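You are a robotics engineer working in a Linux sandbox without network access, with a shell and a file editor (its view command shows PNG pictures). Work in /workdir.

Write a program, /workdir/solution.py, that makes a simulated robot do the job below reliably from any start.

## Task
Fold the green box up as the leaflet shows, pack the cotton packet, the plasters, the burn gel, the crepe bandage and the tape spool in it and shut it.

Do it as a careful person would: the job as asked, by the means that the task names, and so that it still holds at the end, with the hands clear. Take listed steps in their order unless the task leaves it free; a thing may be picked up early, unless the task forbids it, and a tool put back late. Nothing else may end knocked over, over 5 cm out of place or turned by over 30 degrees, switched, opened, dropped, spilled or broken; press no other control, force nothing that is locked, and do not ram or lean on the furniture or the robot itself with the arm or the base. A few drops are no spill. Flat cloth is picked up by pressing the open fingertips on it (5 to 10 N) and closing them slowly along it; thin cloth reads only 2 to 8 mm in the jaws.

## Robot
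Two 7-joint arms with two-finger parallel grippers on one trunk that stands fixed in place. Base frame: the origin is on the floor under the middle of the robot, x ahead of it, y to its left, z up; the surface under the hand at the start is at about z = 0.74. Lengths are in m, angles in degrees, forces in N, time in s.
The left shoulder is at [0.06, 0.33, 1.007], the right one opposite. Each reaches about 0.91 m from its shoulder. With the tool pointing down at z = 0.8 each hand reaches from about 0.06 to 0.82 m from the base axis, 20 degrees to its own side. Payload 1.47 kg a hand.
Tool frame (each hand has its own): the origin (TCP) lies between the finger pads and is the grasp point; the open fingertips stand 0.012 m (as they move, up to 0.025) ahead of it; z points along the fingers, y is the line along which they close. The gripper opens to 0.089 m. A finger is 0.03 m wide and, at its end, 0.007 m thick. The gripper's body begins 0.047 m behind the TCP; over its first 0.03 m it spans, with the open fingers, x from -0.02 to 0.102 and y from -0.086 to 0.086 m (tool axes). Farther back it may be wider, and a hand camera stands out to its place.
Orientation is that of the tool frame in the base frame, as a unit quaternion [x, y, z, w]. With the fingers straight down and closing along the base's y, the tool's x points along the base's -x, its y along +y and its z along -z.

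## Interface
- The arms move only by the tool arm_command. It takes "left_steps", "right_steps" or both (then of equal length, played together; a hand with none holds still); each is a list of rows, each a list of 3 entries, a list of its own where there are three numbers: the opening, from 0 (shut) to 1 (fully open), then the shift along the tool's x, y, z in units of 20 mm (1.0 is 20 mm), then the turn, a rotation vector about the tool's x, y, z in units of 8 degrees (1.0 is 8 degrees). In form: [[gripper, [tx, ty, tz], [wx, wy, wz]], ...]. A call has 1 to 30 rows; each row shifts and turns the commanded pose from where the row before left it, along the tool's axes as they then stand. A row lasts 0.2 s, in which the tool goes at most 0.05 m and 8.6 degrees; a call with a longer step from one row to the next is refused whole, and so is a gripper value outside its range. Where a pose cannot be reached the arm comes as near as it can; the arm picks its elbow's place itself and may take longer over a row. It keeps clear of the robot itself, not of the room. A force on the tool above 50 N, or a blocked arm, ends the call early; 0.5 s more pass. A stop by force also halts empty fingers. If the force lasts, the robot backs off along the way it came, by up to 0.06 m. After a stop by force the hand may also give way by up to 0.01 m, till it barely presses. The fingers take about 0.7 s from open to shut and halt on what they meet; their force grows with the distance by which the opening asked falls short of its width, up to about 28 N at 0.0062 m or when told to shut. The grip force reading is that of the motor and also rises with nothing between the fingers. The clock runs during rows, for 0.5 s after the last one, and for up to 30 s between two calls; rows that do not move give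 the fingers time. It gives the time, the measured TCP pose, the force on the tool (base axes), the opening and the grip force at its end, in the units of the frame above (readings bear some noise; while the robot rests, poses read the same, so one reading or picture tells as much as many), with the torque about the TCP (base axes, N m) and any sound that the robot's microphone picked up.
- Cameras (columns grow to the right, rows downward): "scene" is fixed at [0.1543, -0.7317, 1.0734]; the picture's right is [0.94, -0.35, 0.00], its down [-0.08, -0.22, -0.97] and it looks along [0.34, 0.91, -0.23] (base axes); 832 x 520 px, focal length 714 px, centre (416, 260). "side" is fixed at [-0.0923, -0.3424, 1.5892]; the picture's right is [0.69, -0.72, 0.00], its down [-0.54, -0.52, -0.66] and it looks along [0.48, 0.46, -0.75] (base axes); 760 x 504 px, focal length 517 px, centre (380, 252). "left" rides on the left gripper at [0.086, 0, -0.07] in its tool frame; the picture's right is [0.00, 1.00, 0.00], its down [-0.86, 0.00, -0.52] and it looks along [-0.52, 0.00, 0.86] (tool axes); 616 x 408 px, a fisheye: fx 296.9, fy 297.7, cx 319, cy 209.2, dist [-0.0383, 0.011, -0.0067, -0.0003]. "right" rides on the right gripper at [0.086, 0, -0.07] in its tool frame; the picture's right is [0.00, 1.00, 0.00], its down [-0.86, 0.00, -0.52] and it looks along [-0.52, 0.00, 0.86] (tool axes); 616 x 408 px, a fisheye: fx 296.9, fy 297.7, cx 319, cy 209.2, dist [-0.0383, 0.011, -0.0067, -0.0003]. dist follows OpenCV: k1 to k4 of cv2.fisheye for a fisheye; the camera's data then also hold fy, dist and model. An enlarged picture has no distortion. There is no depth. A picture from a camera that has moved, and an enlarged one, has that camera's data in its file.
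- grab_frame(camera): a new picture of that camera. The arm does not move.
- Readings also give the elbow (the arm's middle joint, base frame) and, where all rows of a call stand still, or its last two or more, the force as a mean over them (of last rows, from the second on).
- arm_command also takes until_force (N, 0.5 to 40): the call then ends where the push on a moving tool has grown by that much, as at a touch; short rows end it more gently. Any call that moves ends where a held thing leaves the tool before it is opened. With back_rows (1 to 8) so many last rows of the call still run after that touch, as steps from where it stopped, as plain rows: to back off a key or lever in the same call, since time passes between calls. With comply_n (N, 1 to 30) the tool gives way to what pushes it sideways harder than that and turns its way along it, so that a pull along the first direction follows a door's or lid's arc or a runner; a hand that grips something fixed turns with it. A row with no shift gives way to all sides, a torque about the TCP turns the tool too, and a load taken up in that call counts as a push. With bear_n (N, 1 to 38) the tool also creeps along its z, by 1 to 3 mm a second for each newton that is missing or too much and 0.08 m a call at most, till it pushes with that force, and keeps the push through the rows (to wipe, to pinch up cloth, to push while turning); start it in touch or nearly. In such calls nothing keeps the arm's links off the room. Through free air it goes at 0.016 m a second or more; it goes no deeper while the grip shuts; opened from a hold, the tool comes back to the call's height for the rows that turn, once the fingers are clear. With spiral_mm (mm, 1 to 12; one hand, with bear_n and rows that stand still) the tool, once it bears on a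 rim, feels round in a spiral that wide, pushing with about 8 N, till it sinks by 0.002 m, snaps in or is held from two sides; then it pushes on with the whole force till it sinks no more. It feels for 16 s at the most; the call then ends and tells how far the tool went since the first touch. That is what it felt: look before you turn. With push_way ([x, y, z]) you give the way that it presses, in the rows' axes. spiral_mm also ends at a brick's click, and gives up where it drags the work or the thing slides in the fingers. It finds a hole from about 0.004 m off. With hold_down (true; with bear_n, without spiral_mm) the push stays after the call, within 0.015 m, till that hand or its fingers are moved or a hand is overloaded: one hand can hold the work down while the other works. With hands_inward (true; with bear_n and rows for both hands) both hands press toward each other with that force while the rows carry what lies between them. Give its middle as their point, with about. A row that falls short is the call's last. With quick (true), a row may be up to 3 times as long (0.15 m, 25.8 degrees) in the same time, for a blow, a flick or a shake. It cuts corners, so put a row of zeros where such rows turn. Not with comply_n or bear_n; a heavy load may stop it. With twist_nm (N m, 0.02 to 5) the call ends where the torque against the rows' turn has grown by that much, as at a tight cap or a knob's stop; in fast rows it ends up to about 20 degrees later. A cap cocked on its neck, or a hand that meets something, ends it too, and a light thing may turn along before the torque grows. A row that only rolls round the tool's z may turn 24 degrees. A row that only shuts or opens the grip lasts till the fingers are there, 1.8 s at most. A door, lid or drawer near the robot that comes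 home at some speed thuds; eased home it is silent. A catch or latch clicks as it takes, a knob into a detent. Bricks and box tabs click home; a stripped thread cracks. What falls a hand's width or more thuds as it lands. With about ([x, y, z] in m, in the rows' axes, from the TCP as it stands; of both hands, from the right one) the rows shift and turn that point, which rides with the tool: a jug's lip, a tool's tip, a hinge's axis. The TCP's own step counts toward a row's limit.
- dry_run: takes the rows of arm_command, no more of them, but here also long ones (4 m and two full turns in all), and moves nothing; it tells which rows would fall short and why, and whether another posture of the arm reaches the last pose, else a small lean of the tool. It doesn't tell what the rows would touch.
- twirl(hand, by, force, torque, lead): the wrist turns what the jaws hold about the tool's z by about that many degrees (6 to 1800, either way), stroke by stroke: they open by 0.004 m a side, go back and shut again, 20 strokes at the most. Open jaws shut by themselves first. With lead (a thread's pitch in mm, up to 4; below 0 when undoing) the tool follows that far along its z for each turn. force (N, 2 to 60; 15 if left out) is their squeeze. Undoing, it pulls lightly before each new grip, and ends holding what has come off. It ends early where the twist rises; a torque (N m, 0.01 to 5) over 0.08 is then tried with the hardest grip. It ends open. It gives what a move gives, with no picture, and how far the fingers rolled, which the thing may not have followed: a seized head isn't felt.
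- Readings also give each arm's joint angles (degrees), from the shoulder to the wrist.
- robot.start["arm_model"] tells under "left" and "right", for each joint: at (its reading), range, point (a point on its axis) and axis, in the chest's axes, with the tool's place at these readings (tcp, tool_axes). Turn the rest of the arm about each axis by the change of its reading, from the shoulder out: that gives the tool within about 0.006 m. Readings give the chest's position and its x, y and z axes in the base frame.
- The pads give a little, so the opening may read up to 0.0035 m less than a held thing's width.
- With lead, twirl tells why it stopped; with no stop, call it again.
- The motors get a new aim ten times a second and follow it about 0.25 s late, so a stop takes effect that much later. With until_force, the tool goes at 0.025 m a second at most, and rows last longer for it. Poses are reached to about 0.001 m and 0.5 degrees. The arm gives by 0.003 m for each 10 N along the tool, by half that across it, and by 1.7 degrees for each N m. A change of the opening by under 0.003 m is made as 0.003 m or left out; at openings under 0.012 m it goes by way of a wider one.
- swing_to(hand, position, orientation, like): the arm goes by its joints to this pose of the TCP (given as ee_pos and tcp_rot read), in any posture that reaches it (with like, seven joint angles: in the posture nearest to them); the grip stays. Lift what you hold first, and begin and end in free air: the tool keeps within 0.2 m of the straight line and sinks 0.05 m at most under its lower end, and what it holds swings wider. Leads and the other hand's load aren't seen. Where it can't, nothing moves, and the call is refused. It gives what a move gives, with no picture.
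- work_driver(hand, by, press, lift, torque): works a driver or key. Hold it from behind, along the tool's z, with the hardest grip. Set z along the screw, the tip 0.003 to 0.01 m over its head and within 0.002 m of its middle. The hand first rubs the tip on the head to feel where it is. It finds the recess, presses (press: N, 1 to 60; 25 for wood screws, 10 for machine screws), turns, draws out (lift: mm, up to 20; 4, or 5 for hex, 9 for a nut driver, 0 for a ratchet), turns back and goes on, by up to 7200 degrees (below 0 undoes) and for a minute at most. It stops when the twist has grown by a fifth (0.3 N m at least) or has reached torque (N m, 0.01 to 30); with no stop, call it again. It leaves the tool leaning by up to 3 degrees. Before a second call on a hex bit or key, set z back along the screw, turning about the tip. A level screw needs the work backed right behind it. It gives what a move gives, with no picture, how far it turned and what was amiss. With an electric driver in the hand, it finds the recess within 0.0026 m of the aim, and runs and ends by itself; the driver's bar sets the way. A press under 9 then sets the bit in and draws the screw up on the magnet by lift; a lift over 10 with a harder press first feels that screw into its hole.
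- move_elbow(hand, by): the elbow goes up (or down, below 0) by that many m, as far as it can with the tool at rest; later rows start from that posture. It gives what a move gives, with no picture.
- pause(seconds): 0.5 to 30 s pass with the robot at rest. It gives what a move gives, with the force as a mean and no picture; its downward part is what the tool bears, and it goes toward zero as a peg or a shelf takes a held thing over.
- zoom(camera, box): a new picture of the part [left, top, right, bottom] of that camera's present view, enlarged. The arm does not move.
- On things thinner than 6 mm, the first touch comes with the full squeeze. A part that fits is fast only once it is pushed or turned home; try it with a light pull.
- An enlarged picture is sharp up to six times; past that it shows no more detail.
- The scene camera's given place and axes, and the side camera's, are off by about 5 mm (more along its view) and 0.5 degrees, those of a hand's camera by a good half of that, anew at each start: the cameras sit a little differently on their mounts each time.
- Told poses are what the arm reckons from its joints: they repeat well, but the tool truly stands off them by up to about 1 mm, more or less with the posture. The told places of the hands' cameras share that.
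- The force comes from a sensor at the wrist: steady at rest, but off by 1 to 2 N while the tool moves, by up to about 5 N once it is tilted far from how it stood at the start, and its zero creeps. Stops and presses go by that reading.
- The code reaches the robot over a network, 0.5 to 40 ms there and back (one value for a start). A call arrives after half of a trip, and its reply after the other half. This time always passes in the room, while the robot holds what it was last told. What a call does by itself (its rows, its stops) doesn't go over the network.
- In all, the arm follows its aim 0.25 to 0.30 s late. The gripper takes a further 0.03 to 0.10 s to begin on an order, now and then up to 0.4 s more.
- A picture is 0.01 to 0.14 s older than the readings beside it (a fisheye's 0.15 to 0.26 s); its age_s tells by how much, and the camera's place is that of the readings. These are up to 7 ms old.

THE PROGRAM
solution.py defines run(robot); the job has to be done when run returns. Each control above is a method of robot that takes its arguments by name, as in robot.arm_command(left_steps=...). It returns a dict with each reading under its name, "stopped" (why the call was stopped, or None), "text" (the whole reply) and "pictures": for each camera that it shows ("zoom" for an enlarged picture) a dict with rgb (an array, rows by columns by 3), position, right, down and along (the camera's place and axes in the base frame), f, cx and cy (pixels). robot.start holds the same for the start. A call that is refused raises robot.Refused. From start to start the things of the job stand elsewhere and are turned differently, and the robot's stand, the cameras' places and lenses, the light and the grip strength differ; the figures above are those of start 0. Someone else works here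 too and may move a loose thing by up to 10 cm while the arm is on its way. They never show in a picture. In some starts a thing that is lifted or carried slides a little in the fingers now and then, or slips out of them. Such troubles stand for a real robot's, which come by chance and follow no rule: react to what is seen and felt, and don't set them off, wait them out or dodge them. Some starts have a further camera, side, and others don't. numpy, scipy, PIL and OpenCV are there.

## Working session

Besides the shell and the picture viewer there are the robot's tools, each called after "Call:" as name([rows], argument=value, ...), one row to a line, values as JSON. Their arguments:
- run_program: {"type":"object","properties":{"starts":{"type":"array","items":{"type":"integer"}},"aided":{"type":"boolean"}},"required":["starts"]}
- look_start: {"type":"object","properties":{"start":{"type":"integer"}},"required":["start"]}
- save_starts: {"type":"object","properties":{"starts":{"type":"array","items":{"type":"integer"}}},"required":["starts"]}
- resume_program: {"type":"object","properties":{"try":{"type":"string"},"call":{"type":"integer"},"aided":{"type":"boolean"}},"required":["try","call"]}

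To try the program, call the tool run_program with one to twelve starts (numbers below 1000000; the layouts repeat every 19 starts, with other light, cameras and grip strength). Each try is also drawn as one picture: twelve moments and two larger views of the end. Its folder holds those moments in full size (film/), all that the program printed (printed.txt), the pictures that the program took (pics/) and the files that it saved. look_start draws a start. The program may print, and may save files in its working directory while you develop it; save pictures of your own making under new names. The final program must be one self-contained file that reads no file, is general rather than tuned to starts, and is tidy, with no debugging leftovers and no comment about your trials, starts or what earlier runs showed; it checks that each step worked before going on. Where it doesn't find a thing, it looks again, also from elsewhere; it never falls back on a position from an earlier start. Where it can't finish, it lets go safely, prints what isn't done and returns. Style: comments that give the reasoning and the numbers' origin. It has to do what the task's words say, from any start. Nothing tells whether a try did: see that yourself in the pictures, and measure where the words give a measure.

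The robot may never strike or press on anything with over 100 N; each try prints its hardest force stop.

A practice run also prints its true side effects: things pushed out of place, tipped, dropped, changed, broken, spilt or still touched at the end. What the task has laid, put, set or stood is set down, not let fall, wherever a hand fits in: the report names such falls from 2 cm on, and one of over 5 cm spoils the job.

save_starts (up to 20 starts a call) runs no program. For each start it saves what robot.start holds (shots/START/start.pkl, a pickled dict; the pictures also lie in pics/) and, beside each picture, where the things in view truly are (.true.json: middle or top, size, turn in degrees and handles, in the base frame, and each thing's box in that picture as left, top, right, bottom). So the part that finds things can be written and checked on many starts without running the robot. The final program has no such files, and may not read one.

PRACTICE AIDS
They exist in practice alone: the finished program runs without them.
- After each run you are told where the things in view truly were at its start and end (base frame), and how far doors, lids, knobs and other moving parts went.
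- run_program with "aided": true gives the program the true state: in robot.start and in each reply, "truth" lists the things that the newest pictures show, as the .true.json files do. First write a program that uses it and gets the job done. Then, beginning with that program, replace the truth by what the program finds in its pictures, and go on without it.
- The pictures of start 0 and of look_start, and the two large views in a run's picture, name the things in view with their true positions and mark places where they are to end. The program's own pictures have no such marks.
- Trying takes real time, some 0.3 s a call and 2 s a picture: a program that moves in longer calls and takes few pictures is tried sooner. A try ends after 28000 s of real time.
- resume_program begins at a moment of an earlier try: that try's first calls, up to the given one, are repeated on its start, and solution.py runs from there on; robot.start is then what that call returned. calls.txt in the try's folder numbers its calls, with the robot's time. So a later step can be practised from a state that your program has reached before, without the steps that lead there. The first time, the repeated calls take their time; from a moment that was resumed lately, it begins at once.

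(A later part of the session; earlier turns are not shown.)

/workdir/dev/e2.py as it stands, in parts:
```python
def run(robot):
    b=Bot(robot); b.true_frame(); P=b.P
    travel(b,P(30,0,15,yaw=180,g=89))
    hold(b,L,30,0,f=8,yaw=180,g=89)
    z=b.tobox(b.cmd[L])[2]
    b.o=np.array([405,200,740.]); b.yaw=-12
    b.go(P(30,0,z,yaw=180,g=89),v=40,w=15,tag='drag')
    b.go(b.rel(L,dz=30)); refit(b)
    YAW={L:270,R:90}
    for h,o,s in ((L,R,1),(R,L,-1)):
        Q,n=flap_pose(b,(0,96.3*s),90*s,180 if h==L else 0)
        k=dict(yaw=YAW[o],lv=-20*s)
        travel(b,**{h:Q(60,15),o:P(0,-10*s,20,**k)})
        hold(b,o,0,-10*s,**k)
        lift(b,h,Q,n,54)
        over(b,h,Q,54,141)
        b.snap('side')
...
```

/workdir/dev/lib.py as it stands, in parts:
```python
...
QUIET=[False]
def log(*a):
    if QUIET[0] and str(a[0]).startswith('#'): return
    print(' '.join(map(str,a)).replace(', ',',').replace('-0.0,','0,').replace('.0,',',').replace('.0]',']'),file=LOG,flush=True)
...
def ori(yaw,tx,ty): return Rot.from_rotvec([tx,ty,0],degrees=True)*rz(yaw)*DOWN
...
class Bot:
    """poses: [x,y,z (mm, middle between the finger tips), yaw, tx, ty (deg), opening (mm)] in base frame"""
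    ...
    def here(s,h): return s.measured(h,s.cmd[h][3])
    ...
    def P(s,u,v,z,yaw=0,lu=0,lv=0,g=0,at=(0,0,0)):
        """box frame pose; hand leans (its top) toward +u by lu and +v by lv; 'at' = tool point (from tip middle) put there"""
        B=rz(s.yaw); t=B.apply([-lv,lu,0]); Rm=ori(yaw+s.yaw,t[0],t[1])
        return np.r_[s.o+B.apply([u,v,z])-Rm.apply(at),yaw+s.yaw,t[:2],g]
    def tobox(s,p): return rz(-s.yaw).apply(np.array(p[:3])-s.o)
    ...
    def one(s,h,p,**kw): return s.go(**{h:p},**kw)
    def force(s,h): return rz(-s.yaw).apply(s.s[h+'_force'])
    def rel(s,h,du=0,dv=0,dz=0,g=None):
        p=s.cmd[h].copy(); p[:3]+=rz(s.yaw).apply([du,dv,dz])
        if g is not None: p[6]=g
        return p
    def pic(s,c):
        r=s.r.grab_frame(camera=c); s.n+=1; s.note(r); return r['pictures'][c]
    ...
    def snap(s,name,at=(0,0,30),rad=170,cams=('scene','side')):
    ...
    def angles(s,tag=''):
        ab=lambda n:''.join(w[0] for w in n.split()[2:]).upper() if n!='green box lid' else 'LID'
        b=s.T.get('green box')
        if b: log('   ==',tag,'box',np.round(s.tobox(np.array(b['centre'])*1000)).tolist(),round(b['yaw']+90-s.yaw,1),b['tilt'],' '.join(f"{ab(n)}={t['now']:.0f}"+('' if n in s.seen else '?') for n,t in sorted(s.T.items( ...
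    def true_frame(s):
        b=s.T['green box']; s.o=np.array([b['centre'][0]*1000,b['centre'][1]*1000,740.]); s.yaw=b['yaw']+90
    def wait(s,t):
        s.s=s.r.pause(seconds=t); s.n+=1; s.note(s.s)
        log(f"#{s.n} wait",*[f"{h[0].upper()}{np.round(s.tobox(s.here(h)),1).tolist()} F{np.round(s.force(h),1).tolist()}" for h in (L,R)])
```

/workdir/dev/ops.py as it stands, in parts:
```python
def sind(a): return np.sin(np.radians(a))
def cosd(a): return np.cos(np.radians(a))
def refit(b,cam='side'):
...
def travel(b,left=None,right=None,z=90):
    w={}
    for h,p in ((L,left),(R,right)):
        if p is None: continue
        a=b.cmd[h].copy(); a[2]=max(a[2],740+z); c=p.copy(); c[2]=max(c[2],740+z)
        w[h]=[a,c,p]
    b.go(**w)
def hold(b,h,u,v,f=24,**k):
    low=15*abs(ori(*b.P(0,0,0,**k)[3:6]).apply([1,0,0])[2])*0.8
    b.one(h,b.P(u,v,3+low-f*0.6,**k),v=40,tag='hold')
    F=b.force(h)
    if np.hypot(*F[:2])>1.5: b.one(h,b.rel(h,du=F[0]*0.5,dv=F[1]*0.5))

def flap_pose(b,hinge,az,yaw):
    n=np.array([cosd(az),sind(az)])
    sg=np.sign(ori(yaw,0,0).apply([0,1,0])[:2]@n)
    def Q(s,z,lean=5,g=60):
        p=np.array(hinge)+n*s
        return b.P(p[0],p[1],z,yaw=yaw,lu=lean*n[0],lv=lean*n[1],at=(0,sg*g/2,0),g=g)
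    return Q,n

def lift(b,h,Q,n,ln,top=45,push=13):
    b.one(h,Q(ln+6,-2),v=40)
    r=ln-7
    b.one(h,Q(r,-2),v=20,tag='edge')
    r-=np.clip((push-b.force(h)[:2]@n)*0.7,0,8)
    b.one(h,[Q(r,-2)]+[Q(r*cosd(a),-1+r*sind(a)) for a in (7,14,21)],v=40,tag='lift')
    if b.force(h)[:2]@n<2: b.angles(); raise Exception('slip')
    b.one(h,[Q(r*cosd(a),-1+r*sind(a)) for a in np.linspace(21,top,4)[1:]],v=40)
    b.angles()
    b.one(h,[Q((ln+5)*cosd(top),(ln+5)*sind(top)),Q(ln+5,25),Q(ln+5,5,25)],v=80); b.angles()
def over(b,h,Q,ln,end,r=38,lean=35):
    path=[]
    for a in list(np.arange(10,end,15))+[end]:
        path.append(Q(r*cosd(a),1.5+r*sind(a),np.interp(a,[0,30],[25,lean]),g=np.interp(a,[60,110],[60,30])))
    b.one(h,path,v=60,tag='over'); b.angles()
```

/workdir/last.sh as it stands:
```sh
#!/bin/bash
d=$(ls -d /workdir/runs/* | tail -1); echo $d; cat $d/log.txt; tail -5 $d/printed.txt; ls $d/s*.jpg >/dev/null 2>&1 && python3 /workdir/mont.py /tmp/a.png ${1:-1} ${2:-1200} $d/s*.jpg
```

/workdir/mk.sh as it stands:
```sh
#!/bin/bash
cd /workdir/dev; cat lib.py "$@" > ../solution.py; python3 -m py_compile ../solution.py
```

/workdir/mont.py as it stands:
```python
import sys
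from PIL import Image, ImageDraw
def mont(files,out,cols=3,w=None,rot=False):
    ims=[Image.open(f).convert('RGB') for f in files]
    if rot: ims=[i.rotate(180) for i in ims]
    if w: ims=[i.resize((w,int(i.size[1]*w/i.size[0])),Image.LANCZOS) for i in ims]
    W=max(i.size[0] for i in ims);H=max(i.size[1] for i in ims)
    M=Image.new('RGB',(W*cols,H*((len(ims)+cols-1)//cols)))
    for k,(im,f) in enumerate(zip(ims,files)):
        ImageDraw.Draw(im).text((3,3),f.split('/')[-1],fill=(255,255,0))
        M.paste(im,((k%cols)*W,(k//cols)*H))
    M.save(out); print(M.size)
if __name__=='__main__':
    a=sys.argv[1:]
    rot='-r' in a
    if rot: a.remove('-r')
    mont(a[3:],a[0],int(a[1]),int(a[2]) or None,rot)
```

```bash
cd /workdir; cat > dev/e1.py <<'EOF'
def run(robot):
    b=Bot(robot); b.true_frame(); P=b.P; QUIET[0]=True
    k=dict(yaw=270,lv=20)
    travel(b,P(0,10,30,**k),P(0,-140,30,g=60))
    hold(b,L,0,10,f=17,**k)
    refit(b)
    V=[('pad4',dict(g=60,lv=-4,at=(0,-30,0))),('back-2',dict(g=0,lv=2,at=(0,7,0)))]
    def st(k):
        p=b.tobox(b.here(R)[:3]+ori(*b.here(R)[3:6]).apply(k['at'])); a=b.T['green box right side']['now']
        s=-p[1]-96.3+b.tobox(np.array(b.T['green box']['centre'])*1000)[1]
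        return f"a{a} rad{s*cosd(a)+(p[2]-1.5)*sind(a):.1f} tan{-s*sind(a)+(p[2]-1.5)*cosd(a):.1f} F{np.round(b.force(R)[1:],1).tolist()}"
    for name,k in V:
      for r in (49,45,40):
        v0=96.3-b.tobox(np.array(b.T['green box']['centre'])*1000)[1]
        Q=lambda s,z:P(0,-v0-s,z,**k)
        b.one(R,[Q(60,12),Q(60,-2)],v=60); b.one(R,Q(r,-2),v=20); log(name,r,'edge',st(k))
        b.one(R,Q(r,9+(52-r)*.25),v=30); log('    lift',st(k))
        for t in (1,2,8): b.wait(t); log('    wait',t,st(k))
        b.one(R,Q(60,9),v=30); log('    rel',st(k))
        b.one(R,[Q(60,20),Q(44,20),Q(44,0),Q(44,12)],v=60)
EOF
./mk.sh ops.py e1.py
```

```text
(no output)
```

Call:
run_program(starts=[0], aided=true)

```text
start 0: the program ran to its end; ended at 129 s after 53 calls; force stops 0; side effects: aid box is still touched; picture: runs/013_start0/film.png
truly, at the start (base frame, m): green box middle [0.381, 0.213, 0.741], turned -107.0 degrees; cotton packet middle [0.455, -0.082, 0.761], turned -82.0 degrees; green box inside top [0.383, 0.213, 0.743], turned -107.0 degrees; plasters middle [0.373, -0.172, 0.759], turned -96.0 degrees; burn gel middle [0.265, -0.123, 0.76], turned -86.0 degrees; crepe bandage middle [0.455, -0.178, 0.761], turned -90.0 degrees; tape spool middle [0.358, -0.074, 0.758], turned -90.0 degrees; goods board middle [0.363, -0.124, 0.744], turned -90.0 degrees; green box back wall middle [0.48, 0.183, 0.741], turned to -0.0 degrees (shut 90.0, open 0.0); green box left side middle [0.418, 0.331, 0.741], turned to 0.0 degrees (shut 90.0, open 0.0); green box front wall middle [0.283, 0.244, 0.741], turned to -0.0 degrees (shut 90.0, open 0.0); green box right side middle [0.345, 0.095, 0.741], turned to 0.0 degrees (shut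 90.0, open 0.0); green box left back ear middle [0.516, 0.3, 0.741], turned to 0.0 degrees (shut 90.0, open 0.0); green box right back ear middle [0.443, 0.065, 0.741], turned to 0.0 degrees (shut 90.0, open 0.0); green box wall top middle [0.254, 0.253, 0.741], turned to -0.0 degrees (shut 90.0, open 0.0); green box right lid wing middle [0.544, 0.045, 0.741], turned to 0.0 degrees (shut 90.0, open 0.0)
truly, at the end (base frame, m): green box middle [0.394, 0.24, 0.741], turned -108.0 degrees; cotton packet middle [0.455, -0.082, 0.761], turned -82.0 degrees; green box inside top [0.395, 0.239, 0.743], turned -108.0 degrees; plasters middle [0.373, -0.172, 0.759], turned -96.0 degrees; burn gel middle [0.265, -0.123, 0.76], turned -86.0 degrees; crepe bandage middle [0.455, -0.178, 0.761], turned -90.0 degrees; tape spool middle [0.358, -0.074, 0.758], turned -90.0 degrees; green box right side middle [0.355, 0.123, 0.742], turned to 1.1 degrees (shut 90.0, open 0.0); green box front wall middle [0.296, 0.272, 0.742], turned to 0.0 degrees (shut 90.0, open 0.0); green box back wall middle [0.492, 0.208, 0.741], turned to -0.0 degrees (shut 90.0, open 0.0); green box right front ear middle [0.258, 0.155, 0.742], turned to 0.1 degrees (shut 90.0, open 0.0); green box right back ear middle [0.453, 0.091, 0.742], turned to 0.0 degrees (shut 90.0, open 0.0); green box wall top middle [0.267, 0.282, 0.742], turned to 0.0 degrees (shut 90.0, open 0.0); green box left side middle [0.432, 0.357, 0.742], turned to 0.0 degrees (shut 90.0, open 0.0); green box inner wall middle [0.239, 0.291, 0.742], turned to 0.0 degrees (shut 90.0, open 0.0); green box left front ear middle [0.335, 0.389, 0.742], turned to 0.0 degrees (shut 90.0, open 0.0)
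truly, parts that move: green box back wall turns from 90 (shut) to 0 (open) degrees: -0 at the start, -0 to -0 on the way, -0 at the end; green box left side turns from 90 (shut) to 0 (open) degrees: 0 at the start, 0 to 0 on the way, 0 at the end; green box front wall turns from 90 (shut) to 0 (open) degrees: -0 at the start, -0 to 0.1 on the way, 0 at the end; green box right side turns from 90 (shut) to 0 (open) degrees: 0 at the start, 0 to 8.4 on the way, 1.1 at the end; green box left back ear turns from 90 (shut) to 0 (open) degrees: 0 at the start, 0 to 0 on the way, 0 at the end; green box right back ear turns from 90 (shut) to 0 (open) degrees: 0 at the start, 0 to 0.1 on the way, 0 at the end; green box wall top turns from 90 (shut) to 0 (open) degrees: -0 at the start, -0 to -0 on the way, 0 at the end; green box right lid wing turns from 90 (shut) to 0 (open) degrees: 0 at the start, 0 to 0 on the way, 0 at the end
```

```bash
cd /workdir; ./last.sh 2 800
```

```text
/workdir/runs/013_start0
frame [381.6,213,740] -17.3
pad4 49 edge a-0.0 rad52.4 tan-1.3 F[-6.9,7.1]
    lift a7.5 rad53.0 tan-0.9 F[-3.5,-2.1]
    wait 1 a7.4 rad52.7 tan-0.6 F[-3.9,-1.4]
    wait 2 a7.4 rad52.7 tan-0.6 F[-3.7,-1.4]
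    wait 8 a7.4 rad52.6 tan-0.5 F[-3.6,-1.2]
    rel a0.2 rad60.7 tan7.6 F[0.1,-0.1]
pad4 45 edge a-0.0 rad52.1 tan-1.9 F[-12.3,7.1]
    lift a7.8 rad51.9 tan-1.4 F[-7.9,-1.9]
    wait 1 a8.4 rad52.2 tan-1.5 F[-7.5,-1.4]
    wait 2 a8.4 rad52.0 tan-1.5 F[-7.4,-1.6]
    wait 8 a8.4 rad51.9 tan-1.4 F[-6.8,-1.8]
    rel a-0.0 rad61.5 tan7.0 F[-0.1,-0.3]
pad4 40 edge a0.0 rad51.7 tan-2.0 F[-15.5,10.1]
    lift a0.4 rad54.4 tan3.3 F[0.2,-0.5]
    wait 1 a0.4 rad54.2 tan3.7 F[0.3,-0.2]
    wait 2 a0.4 rad54.2 tan3.7 F[0.3,-0.2]
    wait 8 a0.4 rad54.2 tan3.7 F[0,-0.2]
    rel a0.4 rad64.7 tan7.4 F[0.2,0]
back-2 49 edge a-0.0 rad52.2 tan-1.7 F[-5.1,6.8]
    lift a1.1 rad51.9 tan7.4 F[0.3,0.1]
    wait 1 a1.1 rad51.9 tan7.4 F[0.1,-0.2]
    wait 2 a1.1 rad52.0 tan7.4 F[0.3,-0.2]
    wait 8 a1.1 rad52.0 tan7.4 F[0.2,-0.1]
    rel a1.1 rad62.3 tan5.9 F[0.4,-0.3]
back-2 45 edge a0.0 rad52.9 tan-1.7 F[-6.6,7.6]
    lift a1.1 rad51.5 tan8.3 F[0.1,-0.3]
    wait 1 a1.1 rad51.6 tan8.1 F[0.2,-0.2]
    wait 2 a1.1 rad51.6 tan8.1 F[0.2,-0.5]
    wait 8 a1.1 rad51.6 tan8.1 F[-0.1,0]
    rel a1.1 rad67.2 tan5.8 F[-0.1,-0.2]
back-2 40 edge a-0.0 rad52.9 tan-1.8 F[-5.7,7.5]
    lift a1.1 rad51.6 tan9.3 F[0.7,0.1]
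    wait 1 a1.1 rad51.8 tan9.2 F[0.2,-0.2]
    wait 2 a1.1 rad51.7 tan9.2 F[0.5,-0.1]
    wait 8 a1.1 rad51.8 tan9.2 F[0.2,-0.2]
    rel a1.1 rad72.5 tan5.7 F[0.3,0.1]
```

```bash
cd /workdir/runs/013_start0; sed -n 17,32p calls.txt | tr '\n' ';'; ls film; python3 ../../mont.py /tmp/a.png 3 500 film/0[2-7]*
```

```text
17 36.2 s pause;18 38.8 s pause;19 47.3 s pause;20 49.0 s arm_command;21 50.7 s arm_command;22 52.1 s arm_command;23 54.2 s arm_command;24 55.6 s arm_command;25 57.2 s pause;26 59.7 s pause;27 68.3 s pause;28 69.2 s arm_command;29 71.0 s arm_command;30 72.7 s arm_command;31 73.9 s arm_command;32 74.8 s arm_command;00_0s.png
01_13s.png
02_19s.png
03_34s.png
04_47s.png
05_60s.png
06_68s.png
07_79s.png
08_93s.png
09_107s.png
10_113s.png
11_129s.png
(1500, 624)
```

View /tmp/a.png

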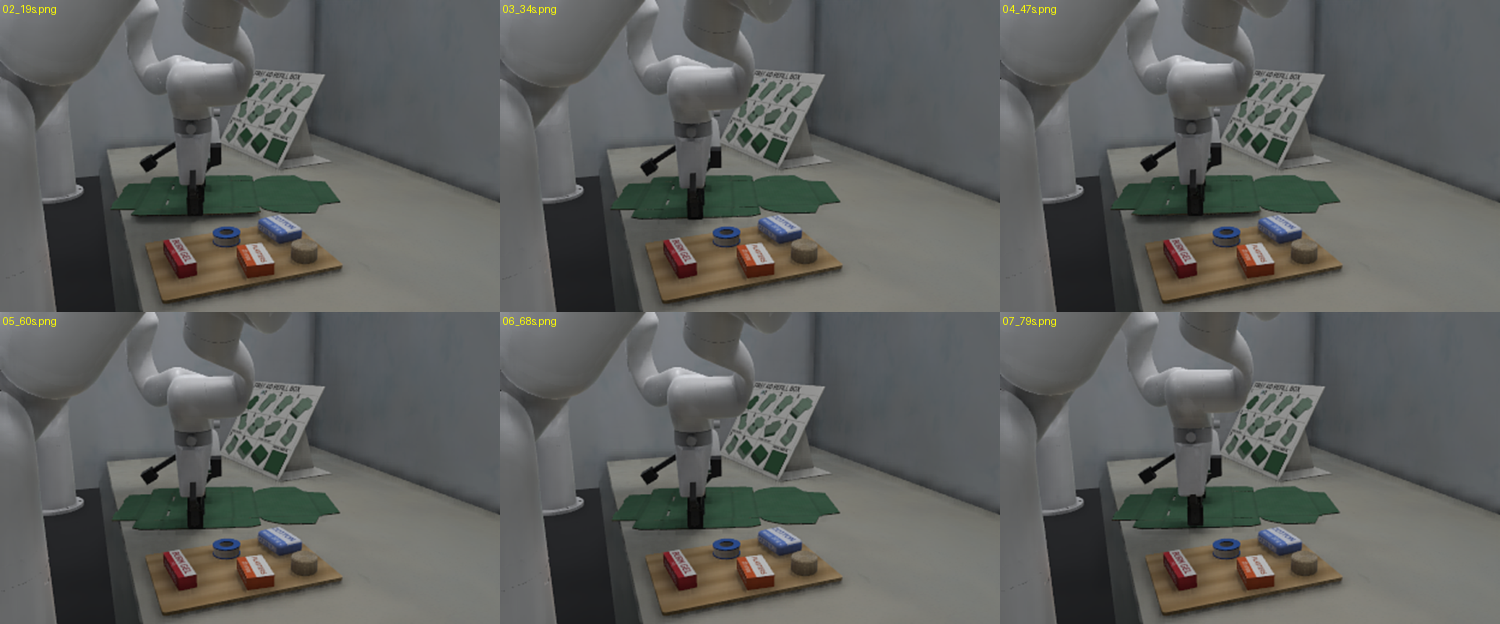

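```bash
cd /workdir; cat > dev/e1.py <<'EOF'
def run(robot):
    b=Bot(robot); b.o=np.array([381.6,213,740]); b.yaw=-17.3; P=b.P
    k=dict(g=60,lv=-4,at=(0,-30,0))
    b.pic('side'); b.wait(0.5)
    v0=96.3-b.tobox(np.array(b.T['green box']['centre'])*1000)[1]
    Q=lambda s,z:P(0,-v0-s,z,**k)
    b.cmd[R]=Q(60,-2)
    def show(): b.angles(); log([l for l in b.s['text'].split('\n') if 'force' in l and 'grasp' not in l or 'angles' in l or not l.startswith(('left','right','chest'))])
    show()
    b.one(R,Q(40,-2),v=20); show()
    for z in (2,6,9,12): b.one(R,Q(40,z),v=30); show()
    b.wait(1)
EOF
./mk.sh ops.py e1.py
```

```text
(no output)
```

Call:
resume_program(try="013_start0", call=22, aided=true)

```text
start 0: the program ran to its end; ended at 61 s after 8 calls; force stops 0; side effects: aid box is still touched; picture: runs/014_start0/film.png
truly, at the start (base frame, m): green box middle [0.381, 0.213, 0.741], turned -107.0 degrees; cotton packet middle [0.455, -0.082, 0.761], turned -82.0 degrees; green box inside top [0.383, 0.213, 0.743], turned -107.0 degrees; plasters middle [0.373, -0.172, 0.759], turned -96.0 degrees; burn gel middle [0.265, -0.123, 0.76], turned -86.0 degrees; crepe bandage middle [0.455, -0.178, 0.761], turned -90.0 degrees; tape spool middle [0.358, -0.074, 0.758], turned -90.0 degrees; goods board middle [0.363, -0.124, 0.744], turned -90.0 degrees; green box back wall middle [0.48, 0.183, 0.741], turned to -0.0 degrees (shut 90.0, open 0.0); green box left side middle [0.418, 0.331, 0.741], turned to 0.0 degrees (shut 90.0, open 0.0); green box front wall middle [0.283, 0.244, 0.741], turned to -0.0 degrees (shut 90.0, open 0.0); green box right side middle [0.345, 0.095, 0.741], turned to 0.0 degrees (shut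 90.0, open 0.0); green box left back ear middle [0.516, 0.3, 0.741], turned to 0.0 degrees (shut 90.0, open 0.0); green box right back ear middle [0.443, 0.065, 0.741], turned to 0.0 degrees (shut 90.0, open 0.0); green box wall top middle [0.254, 0.253, 0.741], turned to -0.0 degrees (shut 90.0, open 0.0); green box right lid wing middle [0.544, 0.045, 0.741], turned to 0.0 degrees (shut 90.0, open 0.0)
truly, at the end (base frame, m): green box middle [0.387, 0.224, 0.741], turned -107.0 degrees; cotton packet middle [0.455, -0.082, 0.761], turned -82.0 degrees; green box inside top [0.389, 0.223, 0.743], turned -107.0 degrees; plasters middle [0.373, -0.172, 0.759], turned -96.0 degrees; burn gel middle [0.265, -0.123, 0.76], turned -86.0 degrees; crepe bandage middle [0.455, -0.178, 0.761], turned -90.0 degrees; tape spool middle [0.358, -0.074, 0.758], turned -90.0 degrees; green box right side middle [0.35, 0.106, 0.742], turned to 1.1 degrees (shut 90.0, open 0.0); green box right front ear middle [0.253, 0.137, 0.742], turned to 0.0 degrees (shut 90.0, open 0.0); green box front wall middle [0.288, 0.254, 0.742], turned to 0.0 degrees (shut 90.0, open 0.0); green box right back ear middle [0.448, 0.076, 0.742], turned to 0.1 degrees (shut 90.0, open 0.0); green box back wall middle [0.486, 0.193, 0.741], turned to 0.0 degrees (shut 90.0, open 0.0); green box left side middle [0.423, 0.341, 0.742], turned to 0.0 degrees (shut 90.0, open 0.0); green box wall top middle [0.26, 0.263, 0.742], turned to -0.0 degrees (shut 90.0, open 0.0); green box left front ear middle [0.325, 0.372, 0.742], turned to 0.0 degrees (shut 90.0, open 0.0); green box left back ear middle [0.521, 0.311, 0.742], turned to 0.0 degrees (shut 90.0, open 0.0)
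truly, parts that move: green box back wall turns from 90 (shut) to 0 (open) degrees: -0 at the start, -0 to -0 on the way, 0 at the end; green box left side turns from 90 (shut) to 0 (open) degrees: 0 at the start, 0 to 0 on the way, 0 at the end; green box front wall turns from 90 (shut) to 0 (open) degrees: -0 at the start, -0 to 0.1 on the way, 0 at the end; green box right side turns from 90 (shut) to 0 (open) degrees: 0 at the start, 0 to 8.4 on the way, 1.1 at the end; green box left back ear turns from 90 (shut) to 0 (open) degrees: 0 at the start, 0 to 0 on the way, 0 at the end; green box right back ear turns from 90 (shut) to 0 (open) degrees: 0 at the start, 0 to 0.1 on the way, 0.1 at the end; green box wall top turns from 90 (shut) to 0 (open) degrees: -0 at the start, -0 to -0 on the way, -0 at the end; green box right lid wing turns from 90 (shut) to 0 (open) degrees: 0 at the start, 0 to 0 on the way, 0 at the end
```

```bash
cd /workdir; ./last.sh 2 800
```

```text
/workdir/runs/014_start0
#2 wait L[0.8,11.8,7.2] F[-1.8,1.4,23.4] R[-0.8,-125.7,2] F[0.1,-1.3,5.4]
   ==  box [0,1,1] 0.3 0 
['clock: 53.2','left_force: [-1.3,1.9,23.4]','left_mean force: [-1.36,1.91,23.46]','left_joint angles: [13.3,3.4,-3.9,151.6,38.5,33,48.2]','right_force: [-0.3,-1.3,5.4]','right_mean force: [-0.41,-1.2,5.33]','right_joint angles: [4,39.6,53.3,120.1,-48.6,40.6,-74.1]']
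#3  t=55.2 L[0.6,13.9,7.1] F[-3.4,5.8,24.9] g0.0 R[-0.6,-112.7,1] F[-0.9,-15,9.7] g62.1 err[-0.6,-7.4,0.9,1.5]  
   ==  box [1,5,1] 0.3 0 
['clock: 55.2','left_force: [-1.5,6.5,24.9]','left_joint angles: [13.3,3.4,-4.1,151.6,38.1,32.8,48.5]','right_force: [-5.3,-14.1,9.7]','right_joint angles: [7,41.8,52.3,115.8,-47.8,43.9,-74.6]']
#4  t=56.7 L[0.7,14.1,7.6] F[-1.2,1.3,2.9] g0.0 R[-1.1,-113,1.7] F[-0.7,-0.4,1.6] g59.1 stopped in row 1 (right hand): the held thing left the tool 
   ==  box [1,6,1] 0.3 0 
['clock: 56.7','left_force: [-0.8,1.6,2.9]','left_joint angles: [13.3,3.2,-4,151.7,37.8,32.7,48.9]','right_force: [-0.8,-0.2,1.6]','right_joint angles: [6.8,41.5,52.4,116.1,-47.7,43.7,-74.6]','stopped in row 1 (right hand): the held thing left the tool; the commanded pose is now the measured one']
#5  t=57.8 R[1.1,-105.3,7.5] F[0.1,0.3,-0.5] g58.8  
   ==  box [2,12,1] 0.3 0 RS=1
['clock: 57.8','left_force: [0.4,1.1,2.5]','left_joint angles: [13.3,3.2,-4.1,151.7,37.8,32.8,48.7]','right_force: [0.2,0.3,-0.5]','right_joint angles: [6.5,41.3,52.7,115.8,-47.8,42.6,-74.6]']
#6  t=58.5 R[0.9,-105.3,10.7] F[-0.2,-0.1,-0.4] g58.8  
   ==  box [2,12,1] 0.3 0 RS=1
['clock: 58.5','left_force: [0.3,0.6,2.6]','left_joint angles: [13.3,3.2,-4,151.7,37.9,32.8,48.7]','right_force: [-0.2,0,-0.4]','right_joint angles: [6.3,41,53.1,115.9,-47.5,42.9,-74.8]']
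#7  t=59.3 R[0.7,-105.3,13.8] F[0.3,0,-0.3] g58.8  
   ==  box [2,12,1] 0.3 0 RS=1
['clock: 59.3','left_force: [0.4,0.5,2.5]','left_joint angles: [13.3,3.2,-4,151.7,37.9,32.8,48.7]','right_force: [0.3,-0.1,-0.3]','right_joint angles: [6,40.6,53.5,116,-47.1,43.2,-75.1]']
#8 wait L[1.1,14.2,7.6] F[0.1,0.6,2.8] R[0.8,-105.2,13.4] F[0.1,-0.1,0.1]
```

```bash
cd /workdir; python3 - <<'EOF'
s=open('dev/ops.py').read()
a=s.index('def hold'); c=s.index('def flap_pose')
s=s[:a]+'''def hold(b,h,u,v,f=20,z=3,**k):
    low=15*abs(ori(*b.P(0,0,0,**k)[3:6]).apply([1,0,0])[2])*0.8
    q=QUIET[0]; QUIET[0]=True
    b.one(h,b.P(u,v,z+low-f*0.3,**k),v=40)
    for i in range(3):
        F=b.force(h)-[0,0,f]
        if np.abs(F).max()<2.5: break
        b.one(h,b.rel(h,*np.clip(F*0.55,-6,6)))
    QUIET[0]=q; log('hold',h,b.n,np.round(b.tobox(b.here(h)),1).tolist(),np.round(b.force(h),1).tolist())
def unhold(b,h,dz=25):
    p=b.here(h); p[3:]=b.cmd[h][3:]; q=p.copy(); q[2]+=dz
    b.one(h,[p,q])
'''+s[c:]
a=s.index('def lift'); c=s.index('def over')
s=s[:a]+'''def lift(b,h,Q,n,ln,top=45,push=9.5):
    for attempt in range(4):
        r=ln-8
        b.one(h,[Q(ln+7,12),Q(ln+7,-1.5)],v=50)
        b.one(h,[Q(r,-1.5),Q(r,5)],v=25,tag='edge')
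        r-=np.clip((push-b.force(h)[:2]@n)*0.8,0,6)
        b.one(h,[Q(r*cosd(a),r*sind(a)) for a in np.linspace(7,top,7)],v=50,tag='lift'); b.angles()
        ok=b.force(h)[:2]@n>2
        b.one(h,[Q((ln+5)*cosd(top),(ln+5)*sind(top)),Q(ln+7,ln*.45),Q(ln+7,8)],v=100); b.angles()
        if ok: return
    raise Exception('slip')
def ear(b,h,su,sv,yaw,end=168,dwell=3):
    def E(a,z=10):
        e=np.array([su*cosd(a),-sv*sind(a)]); n=np.array([su*sind(a),sv*cosd(a)])
        p=np.array([73.3*su,97.5*sv])+46*e+16.5*n; l=8*n
        return b.P(p[0],p[1],z,yaw=yaw,lu=l[0],lv=l[1])
    return E
'''+s[c:]
open('dev/ops.py','w').write(s)
s=open('dev/e2.py').read()
s=s[:s.index("    YAW={L:270")]+'''
    HY={L:270,R:90}; FY={L:180,R:0}
    for h,o,s in ((L,R,1),(R,L,-1)):
        Q,n=flap_pose(b,(0,96.3*s),90*s,FY[h])
        k=dict(yaw=HY[o],lv=-20*s)
        travel(b,**{h:Q(60,15),o:P(0,-10*s,20,**k)})
        hold(b,o,0,-10*s,**k)
        lift(b,h,Q,n,54)
        over(b,h,Q,54,141)
        b.wait(10)
        b.one(h,[Q(0,45,30),Q(40,45,20)],v=80); b.angles('rel')
        unhold(b,o); refit(b,None)
    for h,o,s in ((R,L,-1),(L,R,1)):
        E=ear(b,h,-1,s,FY[h])
        k=dict(yaw=HY[o],lv=-20*s)
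        travel(b,**{h:E(-15),o:P(30,-30*s,20,**k)})
        hold(b,o,30,-30*s,**k)
        b.one(h,[E(a) for a in np.linspace(0,90,7)],v=60); b.angles()
        b.one(h,[E(a) for a in np.linspace(100,168,6)],v=60); b.snap('ear')
        b.one(h,[E(a) for a in np.linspace(150,70,4)],v=100); b.angles('rel')
        unhold(b,o); refit(b,None)
    Q,n=flap_pose(b,(-77,0),180,90)
    k=dict(yaw=180,lu=20)
    travel(b,P(0,0,20,**k),Q(118,15))
    hold(b,L,0,0,**k)
    b.snap('ears')
    lift(b,R,Q,n,111,push=6.5)
    b.snap('front')
'''
open('dev/e2.py','w').write(s)
EOF
./mk.sh ops.py e2.py
```

```text
(no output)
```

Call:
run_program(starts=[0], aided=true)

```text
start 0: the program crashed; ended at 143 s after 81 calls; force stops 1, the hardest at 63 N; side effects: aid box is still touched; picture: runs/015_start0/film.png
truly, at the start (base frame, m): green box middle [0.381, 0.213, 0.741], turned -107.0 degrees; cotton packet middle [0.455, -0.082, 0.761], turned -82.0 degrees; green box inside top [0.383, 0.213, 0.743], turned -107.0 degrees; plasters middle [0.373, -0.172, 0.759], turned -96.0 degrees; burn gel middle [0.265, -0.123, 0.76], turned -86.0 degrees; crepe bandage middle [0.455, -0.178, 0.761], turned -90.0 degrees; tape spool middle [0.358, -0.074, 0.758], turned -90.0 degrees; goods board middle [0.363, -0.124, 0.744], turned -90.0 degrees; green box back wall middle [0.48, 0.183, 0.741], turned to -0.0 degrees (shut 90.0, open 0.0); green box left side middle [0.418, 0.331, 0.741], turned to 0.0 degrees (shut 90.0, open 0.0); green box front wall middle [0.283, 0.244, 0.741], turned to -0.0 degrees (shut 90.0, open 0.0); green box right side middle [0.345, 0.095, 0.741], turned to 0.0 degrees (shut 90.0, open 0.0); green box left back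 ear middle [0.516, 0.3, 0.741], turned to 0.0 degrees (shut 90.0, open 0.0); green box right back ear middle [0.443, 0.065, 0.741], turned to 0.0 degrees (shut 90.0, open 0.0); green box wall top middle [0.254, 0.253, 0.741], turned to -0.0 degrees (shut 90.0, open 0.0); green box right lid wing middle [0.544, 0.045, 0.741], turned to 0.0 degrees (shut 90.0, open 0.0)
truly, at the end (base frame, m): green box middle [0.409, 0.203, 0.741], turned -103.0 degrees; cotton packet middle [0.455, -0.082, 0.761], turned -82.0 degrees; green box inside top [0.41, 0.202, 0.743], turned -103.0 degrees; plasters middle [0.373, -0.172, 0.759], turned -96.0 degrees; burn gel middle [0.265, -0.123, 0.76], turned -86.0 degrees; crepe bandage middle [0.455, -0.178, 0.761], turned -90.0 degrees; tape spool middle [0.358, -0.074, 0.758], turned -90.0 degrees; green box left side middle [0.432, 0.303, 0.767], turned to 75.2 degrees (shut 90.0, open 0.0); green box left front ear middle [0.35, 0.293, 0.775], turned to 82.0 degrees (shut 90.0, open 0.0); green box front wall middle [0.308, 0.226, 0.742], turned to 0.0 degrees (shut 90.0, open 0.0); green box back wall middle [0.509, 0.18, 0.741], turned to 0.0 degrees (shut 90.0, open 0.0); green box right front ear middle [0.317, 0.14, 0.778], turned to 85.4 degrees (shut 90.0, open 0.0); green box right back ear middle [0.484, 0.074, 0.765], turned to -1.1 degrees (shut 90.0, open 0.0); green box right side middle [0.384, 0.097, 0.766], turned to 64.2 degrees (shut 90.0, open 0.0); green box wall top middle [0.279, 0.233, 0.742], turned to -0.0 degrees (shut 90.0, open 0.0); green box left back ear middle [0.532, 0.281, 0.767], turned to -1.1 degrees (shut 90.0, open 0.0)
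truly, parts that move: green box back wall turns from 90 (shut) to 0 (open) degrees: -0 at the start, -0 to -0 on the way, 0 at the end; green box left side turns from 90 (shut) to 0 (open) degrees: 0 at the start, 0 to 135.9 on the way, 75.2 at the end; green box front wall turns from 90 (shut) to 0 (open) degrees: -0 at the start, -0 to 0.1 on the way, 0 at the end; green box right side turns from 90 (shut) to 0 (open) degrees: 0 at the start, 0 to 134.8 on the way, 64.2 at the end; green box left back ear turns from 90 (shut) to 0 (open) degrees: 0 at the start, -2.9 to 0 on the way, -1.1 at the end; green box right back ear turns from 90 (shut) to 0 (open) degrees: 0 at the start, -1.1 to 0 on the way, -1.1 at the end; green box wall top turns from 90 (shut) to 0 (open) degrees: -0 at the start, -0 to -0 on the way, -0 at the end; green box right lid wing turns from 90 (shut) to 0 (open) degrees: 0 at the start, 0 to 0 on the way, 0 at the end
Traceback (most recent call last):
  File "solution.py", line 205, in run
    lift(b,R,Q,n,111,push=6.5)
    ~~~~^^^^^^^^^^^^^^^^^^^^^^
  File "solution.py", line 159, in lift
    raise Exception('slip')
Exception: slip
```

```bash
cd /workdir; ./last.sh 2 800 | tail -n +5
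```

```text
#5  t=9.6 L[30.2,0.9,28.9] F[0.2,0.2,0.2] g88.8  
frame [404.8,201.2,740] -13.2
#7  t=14.3 L[0.4,126.7,18.4] F[-0.1,0.1,0] g60.0 R[-0.2,-10.1,20] F[0.3,0.1,-1] g0.0  
hold right 11 [0.4,-9.6,7.4] [0.1,-1.2,19.8]
#12  t=18.9 L[0.2,128.2,2.7] F[-0.4,-0.4,1.8] g60.0 err[0.2,0.8,1.6,0.3]  
#13 edge t=20.4 L[0.5,117,8.2] F[-0.3,8.4,-0.9] g61.2 err[0.5,4.6,0.6,0.6] R[0.4,-10.9,7.4] F[-0.3,-4.9,21.6] g0.0  
#14 lift t=22.4 L[0.7,103.9,36.7] F[-1.6,9.7,3.5] g62.1 err[0.7,5.6,2.1,0.8]  
   ==  box [0,-1,1] 0.2 0 LS=41
#15  t=23.7 L[0.5,128.7,11.2] F[0.1,0.1,0] g60.0 err[0.5,1.3,0.6,0.3]  
   ==  box [0,-1,1] 0.2 0 LS=15
#16 over t=26.9 L[1.3,56.7,37.1] F[0.5,3.8,4.7] g30.9 err[1.3,2.3,3,0.5]  
   ==  box [0,-1,1] 0.2 0 LBE=-1 LFE=-1 LS=135
#17 wait L[1.2,56.2,36.9] F[0.8,3,4.4] R[0.4,-10.9,7.4] F[-0.2,-4,21]
#18  t=39.1 L[0.5,108.6,56.3] F[0.3,-0.1,0.5] g59.7  
   == rel box [0,-1,1] 0.2 0 LBE=-1 LFE=-1 LS=80
#19  t=40.9 R[-0.2,-10.8,32.7] F[0.4,0,-0.9] g0.0  
frame [404.6,199.4,740] -13.0
#20  t=44.6 L[0.2,11,19.8] F[-0.3,0.4,0] g0.0 R[-1.3,-127,18.4] F[-0.4,0.4,0.3] g59.7 err[-1.3,-0.6,0.8,0.1]  
hold left 24 [0.4,11.2,7.2] [-1.8,0.4,21.8]
#25  t=49.2 R[-1,-128,3] F[-0.5,-0.3,3.6] g60.0 err[-1,-0.6,1.9,0.1]  
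#26 edge t=50.7 R[-0.5,-118,4.3] F[0,-8.2,-0.6] g61.2 err[-0.5,-5.6,-3.3,0.7]  
#27 lift t=52.7 L[0.5,13.3,7.1] F[-1.7,3.9,21.9] g0.0 R[-1,-99.2,34.3] F[0,0.2,-0.3] g59.7  
   ==  box [1,3,1] -0.0 0 LBE=-1 LFE=-1 LS=80 RS=6
#28  t=54.0 R[-0.8,-128.7,10.6] F[0.2,-0.4,-0.5] g59.7 err[-0.8,-1.3,0,0.1]  
   ==  box [1,3,1] -0.0 0 LBE=-1 LFE=-1 LS=80 RS=6
#29  t=55.2 R[-1.2,-128.3,2.9] F[-0.8,-0.8,2.8] g60.0 err[-1.2,-0.9,1.8,0.2]  
#30 edge t=56.7 R[-0.6,-115,6.4] F[-0.3,-3.1,-1] g60.3 err[-0.6,-2.6,-1.2,0.2]  
#31 lift t=58.7 R[-0.3,-102,31.4] F[-1,-13.6,5.9] g62.7 err[-0.3,-6.7,-0.2,0.9]  
   ==  box [1,3,1] -0.0 0 LBE=-1 LFE=-1 LS=80 RS=41
#32  t=60.0 R[-0.9,-128.8,11.5] F[0.2,-0.1,-0.2] g59.7 err[-0.9,-1.4,0.9,0.1]  
   ==  box [1,3,1] -0.0 0 LBE=-1 LFE=-1 LS=80 RS=16
#33 over t=63.2 R[-0.6,-55.7,37] F[0.3,-3.2,2.8] g29.7 err[-0.6,-1.3,2.9,0.2]  
   ==  box [1,3,1] -0.0 0 LBE=-1 LFE=-1 LS=80 RS=134
#34 wait L[0.7,13.3,7.1] F[-1.4,4.1,21.4] R[-0.6,-55.5,37] F[0.7,-2.7,2.6]
#35  t=75.3 R[0.2,-109.1,56.1] F[0.5,-0.2,-0.3] g60.0  
   == rel box [1,3,1] -0.0 0 LBE=-1 LFE=-1 LS=80 RBE=-1 RFE=-1 RS=80
#36  t=76.4 L[0.8,14.4,32.4] F[-0.3,0,0] g0.0  
frame [405.8,202.8,740] -13.2
#37  t=78.5 L[31.1,31.4,19.8] F[-0.1,0.2,0.3] g0.0 err[1.1,1.4,-0.2,0.2] R[-113.6,-126.9,10.3] F[-0.1,-0.2,-0.2] g0.0 err[-0.1,-1.5,0.3,0.1]  
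hold left 41 [31.3,31,7.1] [-3.8,-0.7,24.3]
#42  t=85.4 R[-91.2,-53.1,10.6] F[-0.6,0,-0.6] g0.0 err[-1.4,-1.6,0.6,0.3]  
   ==  box [1,0,1] 0.2 0 LBE=-1 LFE=-1 LS=80 RBE=-1? RFE=87 RS=83
#43  t=87.9 R[-31.5,-72.8,10.2] F[-0.7,0.9,0.4] g0.0  
   == ear box [1,0,1] 0.2 0 LBE=-1 LFE=-1 LS=80 RBE=-1 RFE=161 RS=75
#46  t=90.0 R[-104.5,-61,9.9] F[-0.5,0.1,-0.6] g0.0  
   == rel box [1,0,1] 0.2 0 LBE=-1 LFE=-1 LS=80 RBE=-1? RFE=86 RS=72
#47  t=91.0 L[31,31.5,31.8] F[-0.2,-0.5,-0.1] g0.0  
frame [406.6,202.8,740] -13.0
#48  t=95.7 L[-113.4,126.5,10] F[-0.1,0.4,0.2] g0.0 R[30.2,-30.7,20.6] F[0.4,-0.2,-0.8] g0.0  
hold right 52 [30.3,-29.4,7.7] [-0.3,-2.1,20.2]
#53  t=102.4 L[-89.4,53.2,10.3] F[-0.8,0.3,0.5] g0.0 err[0.4,1.7,0.3,0.2]  
   ==  box [0,1,1] 0.0 0 LBE=-1? LFE=90 LS=83 RBE=-1 RFE=86 RS=72
#54  t=104.2 L[-32.1,72.8,10.4] F[-0.3,-0.3,0.1] g0.0  
   == ear box [0,1,1] 0.0 0 LBE=-1 LFE=161 LS=75 RBE=-1 RFE=86 RS=72
#57  t=106.3 L[-104.8,60.6,9.6] F[-0.1,0.5,0.1] g0.0  
   == rel box [0,1,1] 0.0 0 LBE=-1? LFE=82 LS=75 RBE=-1 RFE=86 RS=72
#58  t=107.2 R[30.2,-30.5,33] F[0.5,-0.5,-0.4] g0.0  
frame [406.6,203,740] -12.9
#59  t=109.7 L[-70.2,37.8,72.8] F[-2.2,0.4,-4.8] g0.0 R[-30.6,-29.3,83.8] F[-4.3,-0.5,-3] g48.0 stopped in row 6 (left hand): the force on the tool passed its limit at 63 N (the readings are from after the stop) (hand on the other arm) {'stops so far': '1,the hardest at 63 N'}
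hold left 63 [-13.2,11.4,5.5] [-7.1,0.7,24.6]
   == ears box [1,-3,1] -0.1 0 LBE=-1 LFE=82 LS=75 RBE=-1 RFE=86 RS=71
#66  t=118.5 L[-14.5,14.5,4] F[-23.4,5.6,30.6] g0.0 R[23.7,-66.9,8.6] F[31.5,-23.1,18.5] g60.0 err[188.8,-66.9,7.5,17.3]  {'right hand out of reach,approached as far as the arm can': 'row 7 (row 7: the arm would meet the other arm; short by 0.007 m and 1.0 degrees)','stops so far': '2,the hardest at 63 N'}
#67 edge t=120.0 R[27.8,-70.6,6.4] F[22,-14.5,6.2] g60.0 err[177.9,-70.6,-1.2,15.6]  {'stops so far': '2,the hardest at 63 N'}
#68 lift t=122.5 L[-13.2,15.5,5.2] F[-11.9,9.1,27.9] g0.0 R[37.3,-77,45.1] F[6.6,-10,-3.1] g60.0 err[153,-77,-26.1,13.1]  {'right hand out of reach,approached as far as the arm can': 'row 10 (row 10: the arm would meet the other arm; short by 0.004 m and 0.0 degrees)','stops so far': '2,the hardest at 63 N'}
   ==  box [1,1,1] -0.1 0 LBE=-1 LFE=82 LS=75 RBE=-1 RFE=85 RS=64
#69  t=123.3 R[37.4,-77,45.2] F[6.6,-10,-3] g60.0 err[202.5,-77,34.6,13]  {'right hand out of reach,approached as far as the arm can': 'row 1 (row 1: the arm would meet the other arm; short by 0.019 m and 0.0 degrees)','stops so far': '2,the hardest at 63 N'}
   ==  box [1,1,1] -0.1 0 LBE=-1 LFE=82 LS=75 RBE=-1 RFE=85 RS=64
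#70  t=124.1 R[37.4,-77,45.2] F[6.6,-10.2,-3.3] g60.0 err[202.5,-77,44.1,13]  {'right hand out of reach,approached as far as the arm can': 'row 1 (row 1: the arm would meet the other arm; short by 0.004 m and 0.0 degrees)','stops so far': '2,the hardest at 63 N'}
#71 edge t=125.6 L[-12.5,15.6,5.6] F[-6.8,9,25.4] g0.0 R[45.9,-78.4,46.5] F[-0.7,-7,-3.7] g60.0 err[196,-78.4,38.9,11.9]  {'right hand out of reach,approached as far as the arm can': 'row 5 (row 5: the arm would meet the other arm; short by 0.003 m and 0.0 degrees)','stops so far': '2,the hardest at 63 N'}
#72 lift t=126.4 R[46,-78.4,46.5] F[-0.9,-7.2,-3.7] g60.0 err[162.7,-78.4,-25.7,11.9]  {'right hand out of reach,approached as far as the arm can': 'row 1 (row 1: the arm would meet the other arm; short by 0.009 m and 0.0 degrees)','stops so far': '2,the hardest at 63 N'}
   ==  box [1,1,1] -0.1 0 LBE=-1 LFE=82 LS=75 RBE=-1 RFE=85 RS=64
#73  t=127.1 R[46.1,-78.4,46.5] F[-0.5,-7.1,-3.7] g60.0 err[211.2,-78.4,35.9,11.9]  {'right hand out of reach,approached as far as the arm can': 'row 1 (row 1: the arm would meet the other arm; short by 0.018 m and 0.0 degrees)','stops so far': '2,the hardest at 63 N'}
   ==  box [1,0,1] -0.1 0 LBE=-1 LFE=82 LS=75 RBE=-1 RFE=85 RS=64
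#74  t=127.9 R[46.1,-78.4,46.5] F[-0.7,-6.9,-3.6] g60.0 err[211.2,-78.4,45.4,11.9]  {'right hand out of reach,approached as far as the arm can': 'row 1 (row 1: the arm would meet the other arm; short by 0.004 m and 0.0 degrees)','stops so far': '2,the hardest at 63 N'}
#75 edge t=129.4 R[60.9,-78.2,55.5] F[-0.3,0.1,-0.6] g60.0 err[211,-78.2,47.9,11.9]  {'stops so far': '2,the hardest at 63 N'}
#76 lift t=132.6 R[97.3,-86.4,117.7] F[-0.2,0.1,-0.2] g60.0 err[213.7,-86.4,45.8,11.9]  {'stops so far': '2,the hardest at 63 N'}
   ==  box [2,1,1] -0.1 0 LBE=-1 LFE=82 LS=75 RBE=-1 RFE=85 RS=64
#77  t=133.9 R[61,-78.6,111.5] F[-0.4,0.2,-0.2] g60.0 err[226.1,-78.6,100.9,11.9]  {'right hand out of reach,approached as far as the arm can': 'row 4 (row 4: the arm would meet the other arm; short by 0.016 m and 0.0 degrees)','stops so far': '2,the hardest at 63 N'}
   ==  box [2,1,1] -0.1 0 LBE=-1 LFE=82 LS=75 RBE=-1 RFE=85 RS=64
#78  t=136.7 R[60.8,-78.5,101.6] F[-0.2,0.1,-0.3] g60.0 err[225.9,-78.5,100.5,11.9]  {'stops so far': '2,the hardest at 63 N'}
#79 edge t=138.3 R[75.4,-81.6,107.1] F[-0.4,0.4,-0.4] g60.0 err[225.6,-81.6,99.5,11.9]  {'stops so far': '2,the hardest at 63 N'}
#80 lift t=141.4 R[112.4,-89.7,169.7] F[-0.1,0.2,-0.4] g60.0 err[228.9,-89.7,97.7,11.9]  {'stops so far': '2,the hardest at 63 N'}
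   ==  box [2,1,1] -0.1 0 LBE=-1 LFE=82 LS=75 RBE=-1? RFE=85 RS=64
#81  t=143.4 R[61.7,-79,111.3] F[-0.1,0.6,-0.3] g60.0 err[226.9,-79,100.7,11.9]  {'stops so far': '2,the hardest at 63 N'}
   ==  box [2,1,1] -0.1 0 LBE=-1 LFE=82 LS=75 RBE=-1 RFE=85 RS=64
    lift(b,R,Q,n,111,push=6.5)
    ~~~~^^^^^^^^^^^^^^^^^^^^^^
  File "solution.py", line 159, in lift
    raise Exception('slip')
Exception: slip
(1600, 514)
```

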